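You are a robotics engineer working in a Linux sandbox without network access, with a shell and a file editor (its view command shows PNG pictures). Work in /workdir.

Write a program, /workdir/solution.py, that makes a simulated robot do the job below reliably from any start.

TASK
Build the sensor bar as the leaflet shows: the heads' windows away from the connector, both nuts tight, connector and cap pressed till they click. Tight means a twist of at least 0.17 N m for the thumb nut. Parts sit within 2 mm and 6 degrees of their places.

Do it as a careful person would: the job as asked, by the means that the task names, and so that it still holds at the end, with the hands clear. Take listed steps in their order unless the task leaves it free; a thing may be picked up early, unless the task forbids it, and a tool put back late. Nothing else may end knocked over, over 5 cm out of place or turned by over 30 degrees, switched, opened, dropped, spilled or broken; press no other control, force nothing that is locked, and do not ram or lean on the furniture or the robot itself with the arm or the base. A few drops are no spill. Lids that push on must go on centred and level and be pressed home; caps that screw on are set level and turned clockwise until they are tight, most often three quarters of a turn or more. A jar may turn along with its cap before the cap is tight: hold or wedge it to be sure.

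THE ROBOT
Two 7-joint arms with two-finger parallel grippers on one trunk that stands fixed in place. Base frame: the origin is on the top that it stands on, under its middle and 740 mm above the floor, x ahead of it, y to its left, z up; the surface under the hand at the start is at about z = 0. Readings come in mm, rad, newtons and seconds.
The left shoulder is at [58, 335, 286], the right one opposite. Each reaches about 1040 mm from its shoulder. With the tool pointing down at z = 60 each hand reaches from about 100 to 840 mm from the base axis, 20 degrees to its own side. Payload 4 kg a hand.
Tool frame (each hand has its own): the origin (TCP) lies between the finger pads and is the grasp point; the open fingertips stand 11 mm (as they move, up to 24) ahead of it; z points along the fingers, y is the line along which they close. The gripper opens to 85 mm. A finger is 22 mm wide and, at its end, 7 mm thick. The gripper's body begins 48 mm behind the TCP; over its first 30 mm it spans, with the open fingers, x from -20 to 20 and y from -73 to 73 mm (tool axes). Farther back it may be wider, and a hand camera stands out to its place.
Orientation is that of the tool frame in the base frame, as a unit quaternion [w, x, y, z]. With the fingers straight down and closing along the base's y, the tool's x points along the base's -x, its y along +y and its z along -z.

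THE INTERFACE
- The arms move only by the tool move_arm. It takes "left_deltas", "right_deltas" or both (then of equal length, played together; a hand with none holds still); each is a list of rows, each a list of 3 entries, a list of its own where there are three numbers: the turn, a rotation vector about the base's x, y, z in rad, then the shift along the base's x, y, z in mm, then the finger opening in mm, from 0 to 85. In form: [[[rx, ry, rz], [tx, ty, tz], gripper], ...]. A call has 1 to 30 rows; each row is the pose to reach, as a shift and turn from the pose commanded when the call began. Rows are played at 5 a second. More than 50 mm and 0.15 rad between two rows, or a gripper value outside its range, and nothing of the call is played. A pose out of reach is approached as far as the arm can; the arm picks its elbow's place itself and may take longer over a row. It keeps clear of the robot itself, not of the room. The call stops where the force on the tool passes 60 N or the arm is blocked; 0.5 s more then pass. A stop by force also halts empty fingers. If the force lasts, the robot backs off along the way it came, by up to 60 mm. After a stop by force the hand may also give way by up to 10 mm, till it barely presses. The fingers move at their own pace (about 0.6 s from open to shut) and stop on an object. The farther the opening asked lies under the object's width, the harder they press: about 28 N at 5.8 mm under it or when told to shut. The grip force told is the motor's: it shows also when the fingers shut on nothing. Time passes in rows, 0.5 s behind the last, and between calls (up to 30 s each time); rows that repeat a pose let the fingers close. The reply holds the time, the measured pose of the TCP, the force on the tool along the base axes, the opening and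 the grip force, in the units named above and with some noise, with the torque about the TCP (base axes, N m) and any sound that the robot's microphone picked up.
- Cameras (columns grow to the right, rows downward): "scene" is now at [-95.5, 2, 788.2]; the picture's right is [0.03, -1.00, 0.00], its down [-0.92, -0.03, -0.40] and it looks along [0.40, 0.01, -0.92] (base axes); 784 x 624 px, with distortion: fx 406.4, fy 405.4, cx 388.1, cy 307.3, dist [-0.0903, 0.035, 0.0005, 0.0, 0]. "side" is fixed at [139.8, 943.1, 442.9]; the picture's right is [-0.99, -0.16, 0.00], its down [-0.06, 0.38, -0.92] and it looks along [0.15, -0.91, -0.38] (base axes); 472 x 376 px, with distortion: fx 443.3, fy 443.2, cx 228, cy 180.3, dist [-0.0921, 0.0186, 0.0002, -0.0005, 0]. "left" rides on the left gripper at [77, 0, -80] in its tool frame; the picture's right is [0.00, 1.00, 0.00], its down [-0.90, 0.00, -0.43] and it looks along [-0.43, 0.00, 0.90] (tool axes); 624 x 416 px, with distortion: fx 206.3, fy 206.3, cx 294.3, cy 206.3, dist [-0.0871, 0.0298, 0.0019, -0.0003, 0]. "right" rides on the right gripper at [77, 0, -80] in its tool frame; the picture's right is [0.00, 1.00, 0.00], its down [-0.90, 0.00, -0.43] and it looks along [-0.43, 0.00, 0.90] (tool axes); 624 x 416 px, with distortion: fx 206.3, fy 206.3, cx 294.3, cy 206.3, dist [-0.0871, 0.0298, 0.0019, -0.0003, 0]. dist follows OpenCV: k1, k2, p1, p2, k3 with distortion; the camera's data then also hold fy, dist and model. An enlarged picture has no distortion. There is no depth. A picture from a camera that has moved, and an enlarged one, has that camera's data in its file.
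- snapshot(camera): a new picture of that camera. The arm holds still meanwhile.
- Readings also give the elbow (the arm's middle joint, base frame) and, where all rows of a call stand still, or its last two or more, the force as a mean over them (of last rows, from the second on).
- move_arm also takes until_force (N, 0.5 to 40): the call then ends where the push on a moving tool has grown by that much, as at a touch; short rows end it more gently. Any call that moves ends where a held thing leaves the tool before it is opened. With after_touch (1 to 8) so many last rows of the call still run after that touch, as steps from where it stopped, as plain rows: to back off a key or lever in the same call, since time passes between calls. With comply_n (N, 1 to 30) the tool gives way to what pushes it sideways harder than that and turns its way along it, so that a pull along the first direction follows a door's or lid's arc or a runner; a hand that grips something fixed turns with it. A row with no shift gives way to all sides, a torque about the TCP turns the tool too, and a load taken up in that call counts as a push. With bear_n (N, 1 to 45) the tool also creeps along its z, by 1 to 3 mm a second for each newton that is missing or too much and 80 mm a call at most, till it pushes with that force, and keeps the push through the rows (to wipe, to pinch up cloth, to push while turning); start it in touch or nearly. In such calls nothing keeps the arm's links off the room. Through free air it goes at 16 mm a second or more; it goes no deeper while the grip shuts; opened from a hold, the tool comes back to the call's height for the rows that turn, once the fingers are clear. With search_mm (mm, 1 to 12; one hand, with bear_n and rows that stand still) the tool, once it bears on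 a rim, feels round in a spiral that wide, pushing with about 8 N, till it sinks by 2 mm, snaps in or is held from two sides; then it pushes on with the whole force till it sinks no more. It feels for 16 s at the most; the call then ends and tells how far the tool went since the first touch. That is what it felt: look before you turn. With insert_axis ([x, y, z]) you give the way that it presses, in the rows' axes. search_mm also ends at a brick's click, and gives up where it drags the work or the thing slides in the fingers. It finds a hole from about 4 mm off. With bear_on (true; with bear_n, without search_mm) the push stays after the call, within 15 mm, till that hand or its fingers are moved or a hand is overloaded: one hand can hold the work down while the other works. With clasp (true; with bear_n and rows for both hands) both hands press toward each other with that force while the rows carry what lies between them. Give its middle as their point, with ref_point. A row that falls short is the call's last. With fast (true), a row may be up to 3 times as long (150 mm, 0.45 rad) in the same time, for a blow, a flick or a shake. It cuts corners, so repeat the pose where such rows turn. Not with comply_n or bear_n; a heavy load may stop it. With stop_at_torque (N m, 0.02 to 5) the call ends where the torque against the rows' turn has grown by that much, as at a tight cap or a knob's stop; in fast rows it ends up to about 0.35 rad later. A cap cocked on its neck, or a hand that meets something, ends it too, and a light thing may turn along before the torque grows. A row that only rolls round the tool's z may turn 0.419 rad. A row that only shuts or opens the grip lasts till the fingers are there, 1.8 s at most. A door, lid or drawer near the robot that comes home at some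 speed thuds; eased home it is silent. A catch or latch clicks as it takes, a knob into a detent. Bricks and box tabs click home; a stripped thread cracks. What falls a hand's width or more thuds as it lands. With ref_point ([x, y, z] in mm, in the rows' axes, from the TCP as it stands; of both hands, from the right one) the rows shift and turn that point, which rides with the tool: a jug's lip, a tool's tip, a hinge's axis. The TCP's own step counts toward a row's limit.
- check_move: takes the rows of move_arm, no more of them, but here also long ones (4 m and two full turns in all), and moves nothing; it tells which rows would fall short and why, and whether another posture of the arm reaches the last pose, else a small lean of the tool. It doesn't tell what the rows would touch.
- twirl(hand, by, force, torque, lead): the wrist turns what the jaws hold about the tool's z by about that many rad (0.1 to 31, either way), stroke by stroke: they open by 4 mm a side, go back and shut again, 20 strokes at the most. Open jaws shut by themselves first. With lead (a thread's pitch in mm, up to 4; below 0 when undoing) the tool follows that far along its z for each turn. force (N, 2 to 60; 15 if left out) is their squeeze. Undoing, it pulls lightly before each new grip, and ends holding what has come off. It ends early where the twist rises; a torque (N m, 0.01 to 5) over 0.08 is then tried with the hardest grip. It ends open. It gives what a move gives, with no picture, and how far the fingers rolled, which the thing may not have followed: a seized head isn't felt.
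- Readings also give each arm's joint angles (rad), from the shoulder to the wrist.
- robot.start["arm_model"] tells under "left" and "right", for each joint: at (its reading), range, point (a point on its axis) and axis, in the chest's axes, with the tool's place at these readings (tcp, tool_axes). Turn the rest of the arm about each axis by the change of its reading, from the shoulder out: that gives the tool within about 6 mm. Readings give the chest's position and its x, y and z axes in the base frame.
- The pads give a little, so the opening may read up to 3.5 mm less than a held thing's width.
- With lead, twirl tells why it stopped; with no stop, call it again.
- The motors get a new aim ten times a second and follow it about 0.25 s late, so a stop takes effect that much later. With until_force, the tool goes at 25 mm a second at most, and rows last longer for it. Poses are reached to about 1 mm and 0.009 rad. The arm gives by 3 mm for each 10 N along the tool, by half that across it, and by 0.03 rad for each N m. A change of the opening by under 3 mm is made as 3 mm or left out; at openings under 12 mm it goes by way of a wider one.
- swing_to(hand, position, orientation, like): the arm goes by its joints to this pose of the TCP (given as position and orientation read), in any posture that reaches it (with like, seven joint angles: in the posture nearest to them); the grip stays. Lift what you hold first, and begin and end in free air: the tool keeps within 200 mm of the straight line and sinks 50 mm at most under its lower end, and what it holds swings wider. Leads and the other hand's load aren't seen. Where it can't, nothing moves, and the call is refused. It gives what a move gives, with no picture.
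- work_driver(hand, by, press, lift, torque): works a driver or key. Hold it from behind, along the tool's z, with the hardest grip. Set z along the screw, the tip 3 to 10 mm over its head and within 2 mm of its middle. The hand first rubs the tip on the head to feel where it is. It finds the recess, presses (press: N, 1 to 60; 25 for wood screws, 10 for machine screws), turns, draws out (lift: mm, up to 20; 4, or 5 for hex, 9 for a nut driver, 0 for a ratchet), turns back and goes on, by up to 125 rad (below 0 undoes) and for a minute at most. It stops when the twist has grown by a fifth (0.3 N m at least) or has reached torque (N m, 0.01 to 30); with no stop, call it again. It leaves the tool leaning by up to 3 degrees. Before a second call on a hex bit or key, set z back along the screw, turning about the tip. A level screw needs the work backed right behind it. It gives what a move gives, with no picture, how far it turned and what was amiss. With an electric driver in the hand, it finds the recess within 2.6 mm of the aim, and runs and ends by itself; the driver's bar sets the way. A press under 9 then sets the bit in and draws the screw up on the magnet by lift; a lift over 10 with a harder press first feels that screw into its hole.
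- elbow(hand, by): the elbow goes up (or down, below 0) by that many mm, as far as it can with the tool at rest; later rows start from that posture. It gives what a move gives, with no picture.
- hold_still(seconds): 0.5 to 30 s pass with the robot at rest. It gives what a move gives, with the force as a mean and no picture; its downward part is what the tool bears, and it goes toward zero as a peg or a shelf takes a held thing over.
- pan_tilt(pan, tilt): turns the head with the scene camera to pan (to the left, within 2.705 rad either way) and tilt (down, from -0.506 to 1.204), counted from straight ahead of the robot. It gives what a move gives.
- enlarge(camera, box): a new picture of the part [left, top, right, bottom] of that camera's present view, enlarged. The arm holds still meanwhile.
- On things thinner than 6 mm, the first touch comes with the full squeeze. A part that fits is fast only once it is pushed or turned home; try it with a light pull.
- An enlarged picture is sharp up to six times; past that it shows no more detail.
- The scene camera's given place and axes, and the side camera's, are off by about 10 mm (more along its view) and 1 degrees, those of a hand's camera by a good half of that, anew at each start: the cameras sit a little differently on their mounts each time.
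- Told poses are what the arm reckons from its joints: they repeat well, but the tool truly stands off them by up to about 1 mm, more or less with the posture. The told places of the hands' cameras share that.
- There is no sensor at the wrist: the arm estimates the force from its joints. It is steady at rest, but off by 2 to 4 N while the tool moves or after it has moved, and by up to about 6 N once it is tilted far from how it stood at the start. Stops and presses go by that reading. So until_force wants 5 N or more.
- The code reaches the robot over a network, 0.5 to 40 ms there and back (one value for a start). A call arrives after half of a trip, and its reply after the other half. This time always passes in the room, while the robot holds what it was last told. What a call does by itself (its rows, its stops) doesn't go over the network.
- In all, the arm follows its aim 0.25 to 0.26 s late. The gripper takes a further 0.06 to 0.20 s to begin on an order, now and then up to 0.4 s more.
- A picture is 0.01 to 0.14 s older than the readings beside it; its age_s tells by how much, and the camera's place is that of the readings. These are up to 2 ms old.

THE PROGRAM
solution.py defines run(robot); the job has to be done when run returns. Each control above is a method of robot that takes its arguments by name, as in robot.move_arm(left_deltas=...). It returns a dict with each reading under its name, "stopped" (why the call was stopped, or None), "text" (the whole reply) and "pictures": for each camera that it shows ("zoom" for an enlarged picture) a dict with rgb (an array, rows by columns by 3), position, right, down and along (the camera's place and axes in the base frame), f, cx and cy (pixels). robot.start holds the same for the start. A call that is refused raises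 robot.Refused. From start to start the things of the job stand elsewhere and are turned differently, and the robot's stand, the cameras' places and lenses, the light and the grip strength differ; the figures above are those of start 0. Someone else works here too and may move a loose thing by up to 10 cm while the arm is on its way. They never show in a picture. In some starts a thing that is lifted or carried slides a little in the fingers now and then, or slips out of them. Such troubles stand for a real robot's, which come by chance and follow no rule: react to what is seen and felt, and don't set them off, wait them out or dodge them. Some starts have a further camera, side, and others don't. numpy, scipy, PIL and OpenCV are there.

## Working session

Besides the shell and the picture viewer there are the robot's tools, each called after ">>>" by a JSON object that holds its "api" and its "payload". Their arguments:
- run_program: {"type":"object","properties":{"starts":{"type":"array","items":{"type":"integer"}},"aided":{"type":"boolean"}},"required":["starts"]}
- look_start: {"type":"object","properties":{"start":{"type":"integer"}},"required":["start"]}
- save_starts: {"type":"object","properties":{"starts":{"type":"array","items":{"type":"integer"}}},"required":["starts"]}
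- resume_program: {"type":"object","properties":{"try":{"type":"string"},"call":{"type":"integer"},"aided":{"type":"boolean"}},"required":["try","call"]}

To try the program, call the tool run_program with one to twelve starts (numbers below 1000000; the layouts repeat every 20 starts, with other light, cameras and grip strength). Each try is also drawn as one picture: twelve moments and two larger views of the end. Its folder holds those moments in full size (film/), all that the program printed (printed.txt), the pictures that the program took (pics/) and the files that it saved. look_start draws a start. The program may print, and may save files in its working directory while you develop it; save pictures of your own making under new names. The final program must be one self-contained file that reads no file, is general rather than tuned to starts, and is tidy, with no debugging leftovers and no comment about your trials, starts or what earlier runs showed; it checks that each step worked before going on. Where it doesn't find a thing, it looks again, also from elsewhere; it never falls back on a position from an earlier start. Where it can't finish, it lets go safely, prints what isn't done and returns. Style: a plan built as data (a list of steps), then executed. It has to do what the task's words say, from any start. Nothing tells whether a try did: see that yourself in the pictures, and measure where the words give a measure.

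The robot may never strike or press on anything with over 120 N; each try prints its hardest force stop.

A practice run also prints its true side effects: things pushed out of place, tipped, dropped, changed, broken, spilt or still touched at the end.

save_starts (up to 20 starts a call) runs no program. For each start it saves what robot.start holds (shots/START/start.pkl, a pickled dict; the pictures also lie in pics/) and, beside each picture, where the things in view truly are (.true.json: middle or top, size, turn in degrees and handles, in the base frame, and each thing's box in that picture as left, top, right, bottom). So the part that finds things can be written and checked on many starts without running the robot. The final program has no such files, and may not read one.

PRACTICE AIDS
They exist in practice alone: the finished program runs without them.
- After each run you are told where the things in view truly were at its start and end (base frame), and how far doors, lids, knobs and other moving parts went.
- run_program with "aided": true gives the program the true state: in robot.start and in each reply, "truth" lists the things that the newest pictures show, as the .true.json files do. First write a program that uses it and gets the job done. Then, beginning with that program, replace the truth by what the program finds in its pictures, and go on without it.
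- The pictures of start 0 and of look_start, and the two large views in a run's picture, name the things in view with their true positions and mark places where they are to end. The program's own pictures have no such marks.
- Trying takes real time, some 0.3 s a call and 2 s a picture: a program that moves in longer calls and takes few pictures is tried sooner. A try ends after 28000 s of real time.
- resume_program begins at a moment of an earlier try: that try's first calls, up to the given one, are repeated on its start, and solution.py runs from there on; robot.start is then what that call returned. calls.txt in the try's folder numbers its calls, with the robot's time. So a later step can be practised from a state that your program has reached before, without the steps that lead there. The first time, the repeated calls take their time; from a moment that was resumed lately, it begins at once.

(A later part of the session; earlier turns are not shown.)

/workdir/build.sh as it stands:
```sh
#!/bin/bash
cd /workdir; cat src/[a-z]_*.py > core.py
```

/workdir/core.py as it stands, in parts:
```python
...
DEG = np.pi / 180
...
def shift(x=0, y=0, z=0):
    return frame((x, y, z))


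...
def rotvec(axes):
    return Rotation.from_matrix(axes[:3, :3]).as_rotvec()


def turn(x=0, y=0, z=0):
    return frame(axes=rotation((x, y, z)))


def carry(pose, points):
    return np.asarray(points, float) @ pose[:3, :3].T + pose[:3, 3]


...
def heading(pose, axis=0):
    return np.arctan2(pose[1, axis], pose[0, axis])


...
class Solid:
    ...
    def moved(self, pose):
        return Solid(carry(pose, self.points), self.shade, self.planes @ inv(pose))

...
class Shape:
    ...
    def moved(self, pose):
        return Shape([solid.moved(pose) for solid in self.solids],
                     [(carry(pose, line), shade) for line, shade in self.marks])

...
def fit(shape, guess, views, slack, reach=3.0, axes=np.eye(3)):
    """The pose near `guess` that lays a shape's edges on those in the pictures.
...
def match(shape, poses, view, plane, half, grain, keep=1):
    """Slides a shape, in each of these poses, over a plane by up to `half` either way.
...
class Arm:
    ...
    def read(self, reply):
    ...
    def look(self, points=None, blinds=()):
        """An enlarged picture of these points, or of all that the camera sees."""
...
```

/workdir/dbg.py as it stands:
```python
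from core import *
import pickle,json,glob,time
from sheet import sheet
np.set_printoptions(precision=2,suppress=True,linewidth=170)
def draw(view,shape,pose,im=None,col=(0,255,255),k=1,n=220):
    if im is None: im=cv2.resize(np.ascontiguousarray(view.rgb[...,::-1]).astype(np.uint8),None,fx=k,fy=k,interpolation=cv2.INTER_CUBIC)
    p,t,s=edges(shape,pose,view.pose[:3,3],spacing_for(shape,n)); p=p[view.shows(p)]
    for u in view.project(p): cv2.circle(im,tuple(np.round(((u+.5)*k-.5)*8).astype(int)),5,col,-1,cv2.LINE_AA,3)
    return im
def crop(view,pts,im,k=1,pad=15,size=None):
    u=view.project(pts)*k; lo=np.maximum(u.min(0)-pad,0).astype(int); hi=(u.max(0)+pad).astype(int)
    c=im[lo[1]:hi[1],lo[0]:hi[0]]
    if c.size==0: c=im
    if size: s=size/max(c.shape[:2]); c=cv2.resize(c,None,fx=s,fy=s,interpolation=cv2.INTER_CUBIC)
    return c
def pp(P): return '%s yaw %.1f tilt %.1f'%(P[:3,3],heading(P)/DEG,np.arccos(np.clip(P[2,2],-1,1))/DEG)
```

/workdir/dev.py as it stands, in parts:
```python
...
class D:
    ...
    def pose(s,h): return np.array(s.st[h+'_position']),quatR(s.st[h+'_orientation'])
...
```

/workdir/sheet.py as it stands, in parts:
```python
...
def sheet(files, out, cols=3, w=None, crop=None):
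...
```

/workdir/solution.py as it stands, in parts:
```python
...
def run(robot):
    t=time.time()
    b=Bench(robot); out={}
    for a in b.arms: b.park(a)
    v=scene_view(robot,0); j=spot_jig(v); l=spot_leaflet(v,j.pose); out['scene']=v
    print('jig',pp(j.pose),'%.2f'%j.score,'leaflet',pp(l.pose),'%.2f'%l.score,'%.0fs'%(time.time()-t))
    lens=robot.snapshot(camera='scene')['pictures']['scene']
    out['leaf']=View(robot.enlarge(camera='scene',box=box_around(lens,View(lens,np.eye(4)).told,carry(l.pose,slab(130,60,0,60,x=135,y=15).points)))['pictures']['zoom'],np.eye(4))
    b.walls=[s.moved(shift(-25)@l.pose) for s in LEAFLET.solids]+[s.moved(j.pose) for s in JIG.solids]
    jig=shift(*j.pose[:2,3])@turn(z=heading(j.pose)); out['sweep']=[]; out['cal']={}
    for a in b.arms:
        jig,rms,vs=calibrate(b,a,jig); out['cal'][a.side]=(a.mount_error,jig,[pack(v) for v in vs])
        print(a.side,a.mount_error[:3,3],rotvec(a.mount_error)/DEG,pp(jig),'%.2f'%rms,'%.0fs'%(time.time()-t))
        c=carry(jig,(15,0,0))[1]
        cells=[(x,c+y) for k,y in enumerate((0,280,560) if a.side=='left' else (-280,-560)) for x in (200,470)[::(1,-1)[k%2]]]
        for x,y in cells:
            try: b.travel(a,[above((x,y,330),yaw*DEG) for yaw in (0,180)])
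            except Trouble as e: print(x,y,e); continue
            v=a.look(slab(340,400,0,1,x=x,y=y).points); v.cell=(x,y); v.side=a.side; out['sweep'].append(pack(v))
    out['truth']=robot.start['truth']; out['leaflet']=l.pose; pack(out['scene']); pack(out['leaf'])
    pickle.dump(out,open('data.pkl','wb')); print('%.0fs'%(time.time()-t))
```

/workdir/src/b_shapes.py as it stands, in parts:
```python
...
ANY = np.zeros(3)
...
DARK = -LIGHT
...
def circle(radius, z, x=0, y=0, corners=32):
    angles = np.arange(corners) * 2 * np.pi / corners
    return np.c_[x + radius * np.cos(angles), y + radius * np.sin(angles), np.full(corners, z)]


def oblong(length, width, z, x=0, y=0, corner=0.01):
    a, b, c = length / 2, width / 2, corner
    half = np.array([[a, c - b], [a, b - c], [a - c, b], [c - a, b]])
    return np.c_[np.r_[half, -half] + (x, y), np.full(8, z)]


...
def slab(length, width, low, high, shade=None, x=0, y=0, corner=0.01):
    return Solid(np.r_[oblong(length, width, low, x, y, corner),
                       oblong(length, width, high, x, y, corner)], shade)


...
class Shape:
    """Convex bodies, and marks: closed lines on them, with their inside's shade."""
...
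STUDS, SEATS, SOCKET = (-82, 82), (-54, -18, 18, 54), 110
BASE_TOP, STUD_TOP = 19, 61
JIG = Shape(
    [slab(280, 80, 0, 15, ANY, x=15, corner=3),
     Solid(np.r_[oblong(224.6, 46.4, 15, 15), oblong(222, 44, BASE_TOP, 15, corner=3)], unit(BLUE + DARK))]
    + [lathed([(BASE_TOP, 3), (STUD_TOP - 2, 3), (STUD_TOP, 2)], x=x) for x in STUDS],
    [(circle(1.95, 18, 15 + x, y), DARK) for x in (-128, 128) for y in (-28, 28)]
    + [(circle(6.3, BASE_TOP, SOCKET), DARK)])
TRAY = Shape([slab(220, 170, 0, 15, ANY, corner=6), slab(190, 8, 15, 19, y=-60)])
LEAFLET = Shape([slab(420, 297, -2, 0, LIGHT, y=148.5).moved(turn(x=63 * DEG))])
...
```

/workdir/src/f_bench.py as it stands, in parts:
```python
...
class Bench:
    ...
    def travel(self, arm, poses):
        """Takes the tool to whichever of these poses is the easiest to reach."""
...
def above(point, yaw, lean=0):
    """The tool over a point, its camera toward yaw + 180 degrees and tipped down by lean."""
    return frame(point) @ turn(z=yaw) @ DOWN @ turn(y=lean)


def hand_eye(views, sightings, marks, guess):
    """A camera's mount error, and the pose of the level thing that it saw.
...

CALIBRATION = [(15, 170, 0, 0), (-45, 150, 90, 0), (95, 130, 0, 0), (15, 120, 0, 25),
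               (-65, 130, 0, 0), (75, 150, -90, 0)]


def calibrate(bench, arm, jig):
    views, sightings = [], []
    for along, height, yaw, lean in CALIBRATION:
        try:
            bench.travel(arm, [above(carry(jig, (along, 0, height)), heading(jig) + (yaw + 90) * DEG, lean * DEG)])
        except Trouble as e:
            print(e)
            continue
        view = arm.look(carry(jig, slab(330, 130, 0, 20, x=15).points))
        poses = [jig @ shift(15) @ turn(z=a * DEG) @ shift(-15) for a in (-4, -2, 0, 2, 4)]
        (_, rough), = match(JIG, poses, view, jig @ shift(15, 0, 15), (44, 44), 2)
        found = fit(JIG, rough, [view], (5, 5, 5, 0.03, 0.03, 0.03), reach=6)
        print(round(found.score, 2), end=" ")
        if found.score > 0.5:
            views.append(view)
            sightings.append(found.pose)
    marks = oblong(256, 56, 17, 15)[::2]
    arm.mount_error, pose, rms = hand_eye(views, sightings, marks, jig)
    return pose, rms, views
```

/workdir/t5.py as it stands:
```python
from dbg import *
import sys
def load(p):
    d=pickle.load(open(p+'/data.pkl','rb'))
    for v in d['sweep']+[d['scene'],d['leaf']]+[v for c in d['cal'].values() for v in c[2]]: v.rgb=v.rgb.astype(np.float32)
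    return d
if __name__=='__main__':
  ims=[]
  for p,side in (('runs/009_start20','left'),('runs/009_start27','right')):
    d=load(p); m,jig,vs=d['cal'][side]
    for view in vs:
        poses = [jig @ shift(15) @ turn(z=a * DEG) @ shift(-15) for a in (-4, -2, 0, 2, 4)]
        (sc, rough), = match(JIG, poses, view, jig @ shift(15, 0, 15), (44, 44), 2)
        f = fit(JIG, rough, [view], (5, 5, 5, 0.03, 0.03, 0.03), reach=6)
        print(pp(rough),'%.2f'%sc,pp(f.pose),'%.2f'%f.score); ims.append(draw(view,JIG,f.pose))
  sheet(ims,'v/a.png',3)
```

View /workdir/v/a.png

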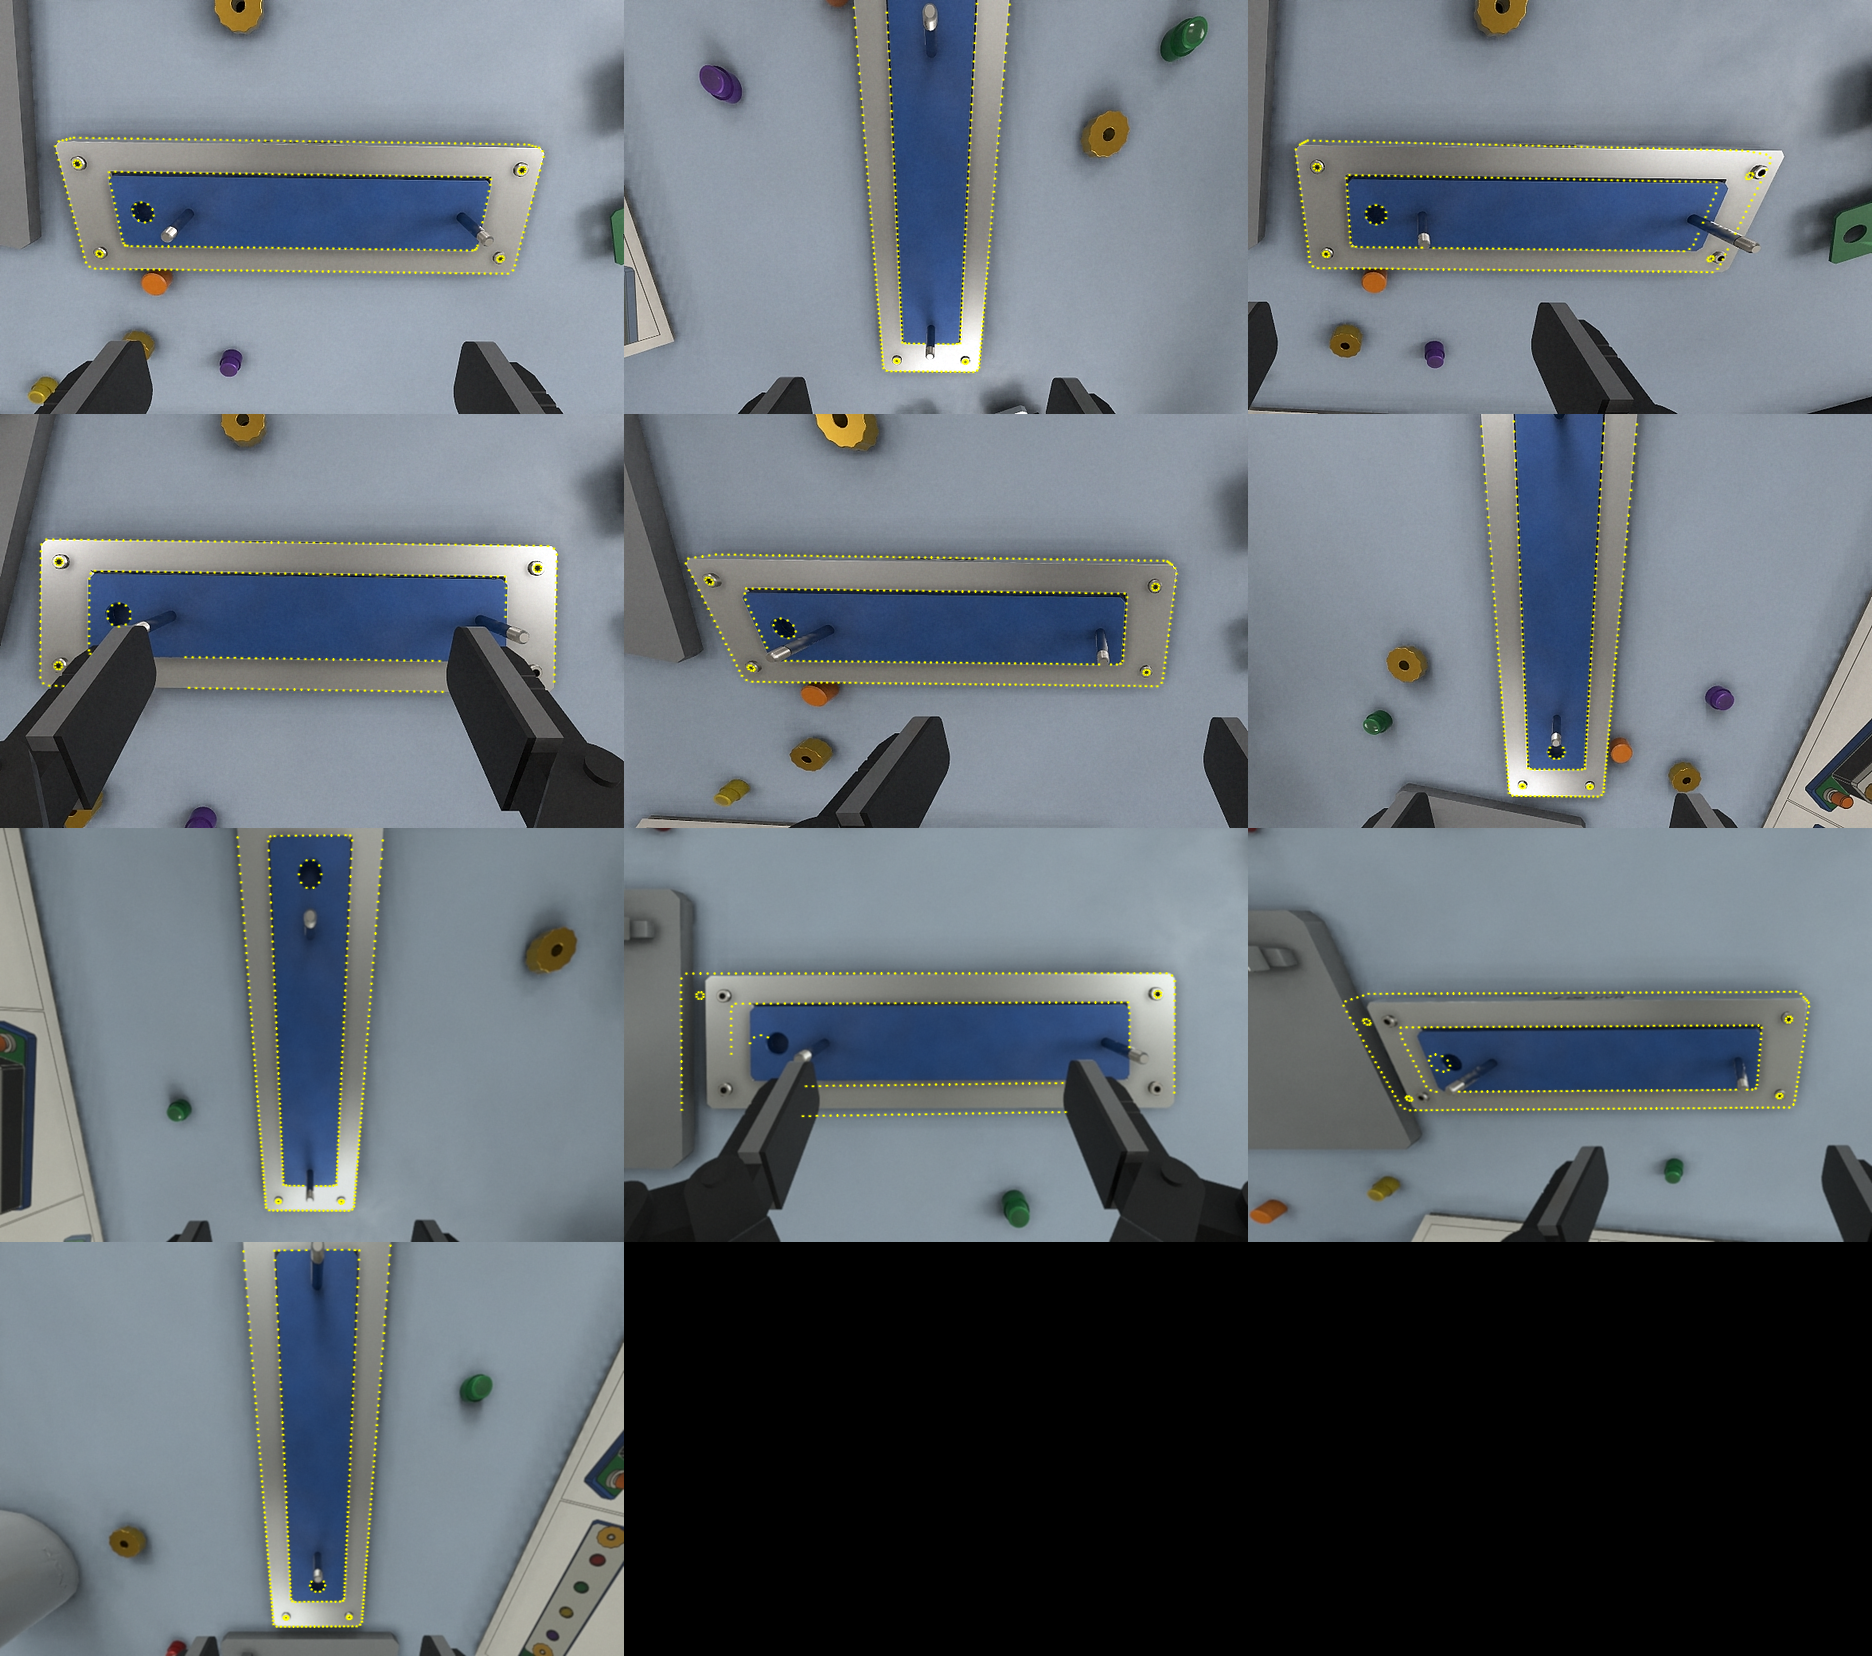

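```bash
cd /workdir && python3 - <<'EOF'
p='src/b_shapes.py'; s=open(p).read()
s=s.replace("[slab(280, 80, 0, 15, ANY, x=15, corner=3),","[slab(280, 80, 0, 15, x=15, corner=3),")
s=s.replace("    + [(circle(6.3, BASE_TOP, SOCKET), DARK)])","    + [(circle(6.3, BASE_TOP, SOCKET), DARK), (oblong(280, 80, 15, 15, corner=3), ANY)])")
s=s.replace("TRAY = Shape([slab(220, 170, 0, 15, ANY, corner=6), slab(190, 8, 15, 19, y=-60)])","TRAY = Shape([slab(220, 170, 0, 15, ANY, corner=6), slab(190, 8, 15, 19, ANY, y=-60)])")
open(p,'w').write(s)
p='src/f_bench.py'; s=open(p).read()
a=s.index('def calibrate(')
s=s[:a]+'''def solve_mount(views, jig):
    marks = oblong(256, 56, 17, 15)[::2]
    poses = [jig @ shift(15, 0, z) @ turn(z=yaw * DEG) @ shift(-15)
             for yaw in (-3, -1.5, 0, 1.5, 3) for z in range(-20, 21, 5)]
    rough = [match(JIG, poses, view, jig @ shift(15, 0, 15), (44, 44), 2)[0][1] for view in views]
    for reach in (5, 2):
        fits = [fit(JIG, pose, [view], (5, 5, 5, 0.03, 0.03, 0.03), reach) for pose, view in zip(rough, views)]
        good = [(view, found.pose) for view, found in zip(views, fits) if found.score > 0.6]
        print(np.round([f.score for f in fits], 2))
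        mount, jig, rms = hand_eye(*zip(*good), marks, jig)
        rough = [jig] * len(views)
        for view in views:
            view.pose = view.told @ mount
    return mount, jig, rms


def calibrate(bench, arm, jig):
    views = []
    for along, height, yaw, lean in CALIBRATION:
        try:
            bench.travel(arm, [above(carry(jig, (along, 0, height)), heading(jig) + (yaw + 90) * DEG, lean * DEG)])
        except Trouble as e:
            print(e)
            continue
        views.append(arm.look(carry(jig, slab(330, 130, 0, 20, x=15).points)))
    arm.mount_error, pose, rms = solve_mount(views, jig)
    return pose, rms, views
'''
s=s.replace("(15, 120, 0, 25)","(15, 170, 0, 25)").replace("(-45, 150, 90, 0)","(-25, 170, 90, 0)").replace("(75, 150, -90, 0)","(55, 170, -90, 0)").replace("(15, 170, 0, 0)","(15, 150, 0, 0)")
open(p,'w').write(s)
EOF
./build.sh; cat > t6.py <<'EOF'
from t5 import *
for p in ('runs/009_start20','runs/009_start27'):
  d=load(p)
  for side in d['cal']:
    m,jig,vs=d['cal'][side]; t=time.time()
    for v in vs: v.pose=v.told
    m,j,rms=solve_mount(vs,jig); print(m[:3,3],rotvec(m)/DEG,pp(j),rms,time.time()-t)
d=load('runs/009_start20')
sheet([np.ascontiguousarray(v.rgb[...,::-1]).astype(np.uint8) for v in d['sweep']+[d['scene'],d['leaf']]],'v/a.png',4,480)
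EOF
python3 t6.py
```

```text
[0.94 0.98 0.91 0.94 0.88 0.98]
[0.94 0.98 0.91 0.97 0.88 0.98]
[3.28 3.83 7.24] [-0.22 -0.02 -0.16] [314.09  65.39   0.  ] yaw -89.9 tilt 0.0 0.18440686088855746 3.0369369983673096
[0.9  0.97 0.88 0.95 0.86 0.96]
[0.9  0.97 0.88 0.95 0.86 0.96]
[-0.8  -2.17  0.13] [-0.09  0.21 -0.16] [315.86  66.41   0.  ] yaw -89.8 tilt 0.0 0.2167367241882963 2.6340396404266357
[0.89 0.97 0.9  0.93 0.86 0.96]
[0.89 0.97 0.9  0.94 0.86 0.96]
[ 2.57 -0.37 -1.28] [ 0.02 -0.42  0.01] [ 314.57 -234.34    0.  ] yaw -90.0 tilt 0.0 0.1929663532810677 2.77447509765625
[0.95 0.92 0.83 0.95]
[0.95 0.94 0.83 0.95]
[ -0.74  -6.57 -12.9 ] [-0.39 -0.38  0.25] [ 315.37 -234.77    0.  ] yaw -89.9 tilt 0.0 0.08426176864403523 2.174621105194092
```

View /workdir/v/a.png

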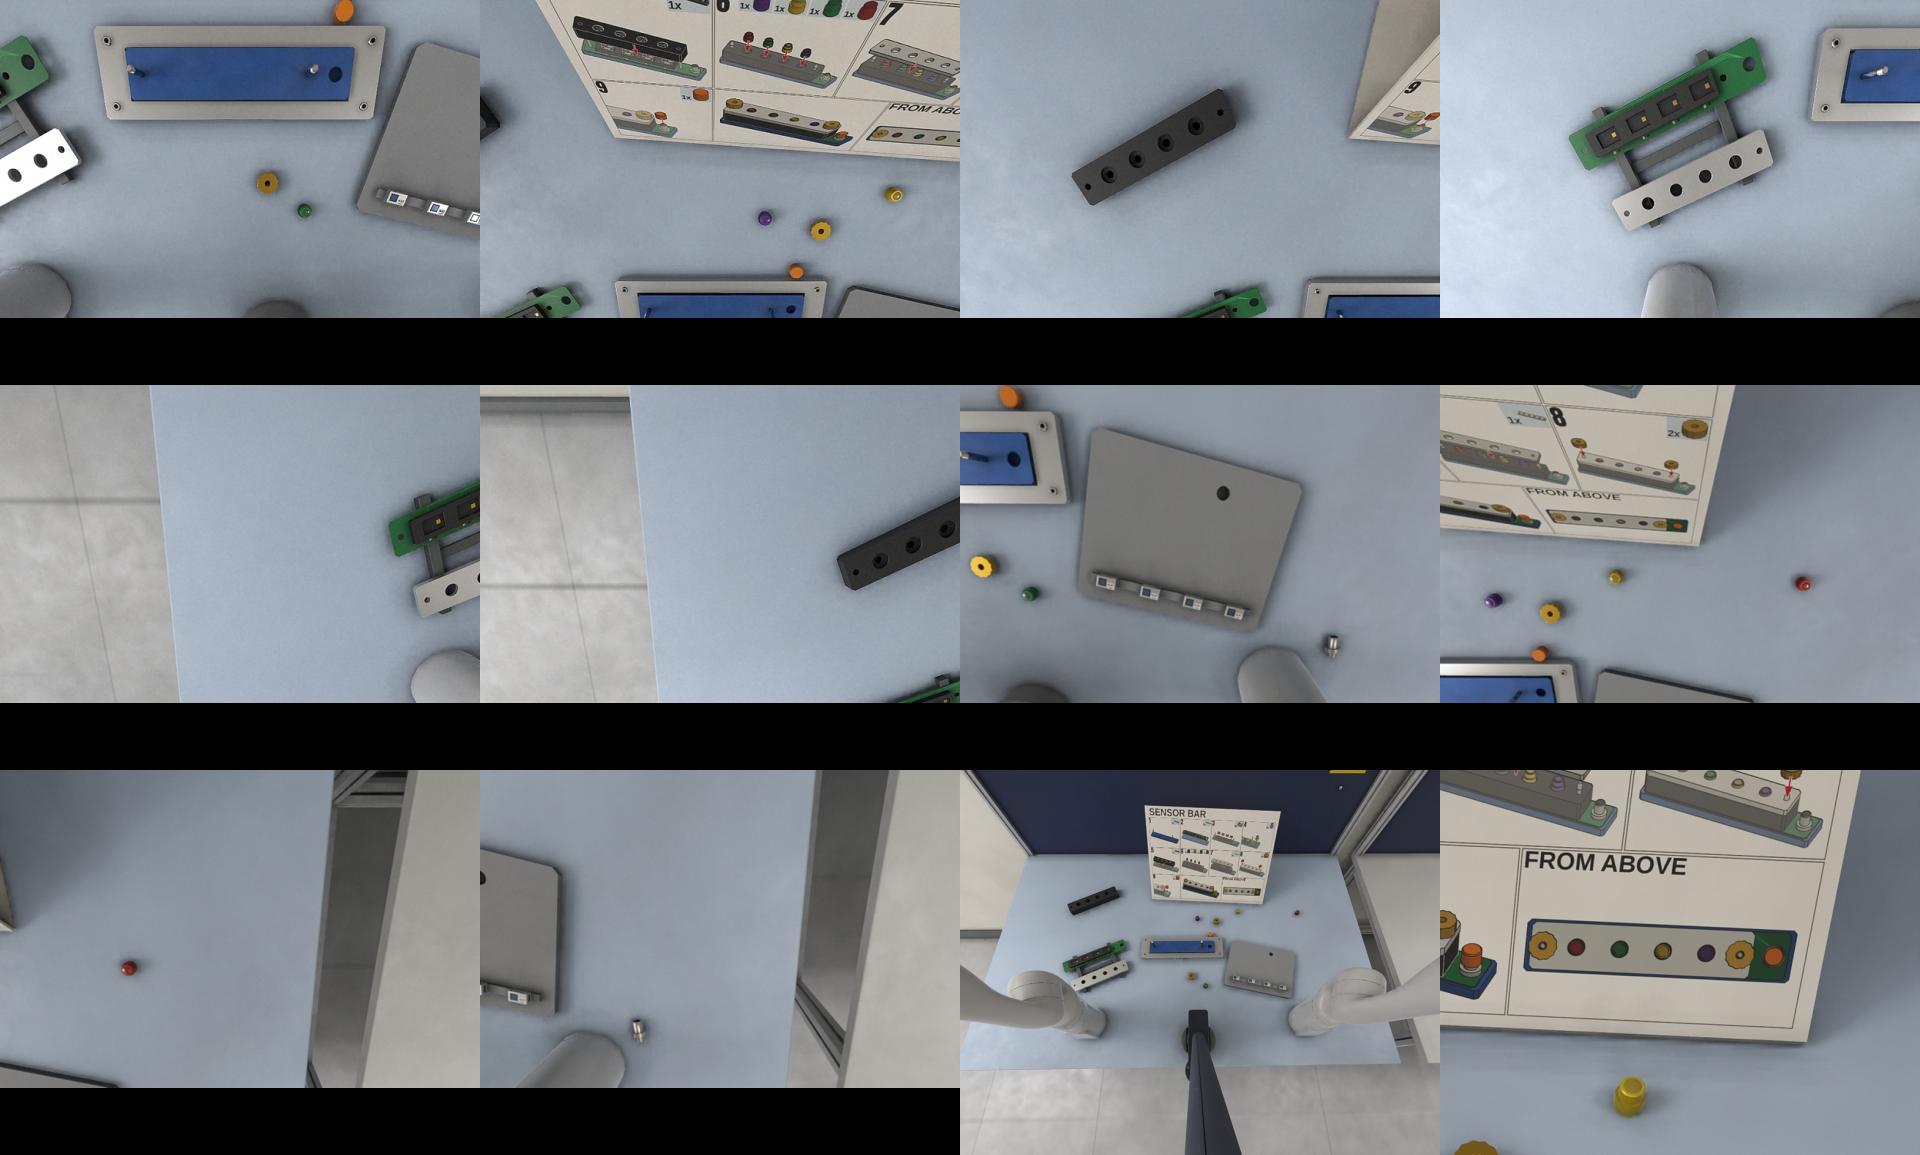

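```bash
cd /workdir && python3 - <<'EOF'
s=open('solution.py').read()
s=s.replace("enumerate((0,280,560) if a.side=='left' else (-280,-560)) for x in (200,470)","enumerate((150,450) if a.side=='left' else (-150,-450)) for x in (200,460)")
s=s.replace("[above((x,y,330),yaw*DEG) for yaw in (0,180)]","[above((x,y,350),yaw*DEG) for yaw in (0,180)]")
s=s.replace("b.walls=[s.moved(shift(-25)@l.pose)","b.walls=[s.moved(shift(l.pose[0,3]-10,l.pose[1,3])@turn(z=heading(l.pose)))")
open('solution.py','w').write(s)
s=open('src/f_bench.py').read()
s=s.replace("        print(np.round([f.score for f in fits], 2))\n","").replace("    return mount, jig, rms\n","    print(np.round([f.score for f in fits], 2), end='')\n    return mount, jig, rms\n")
open('src/f_bench.py','w').write(s)
EOF
./build.sh
```

```text
(no output)
```

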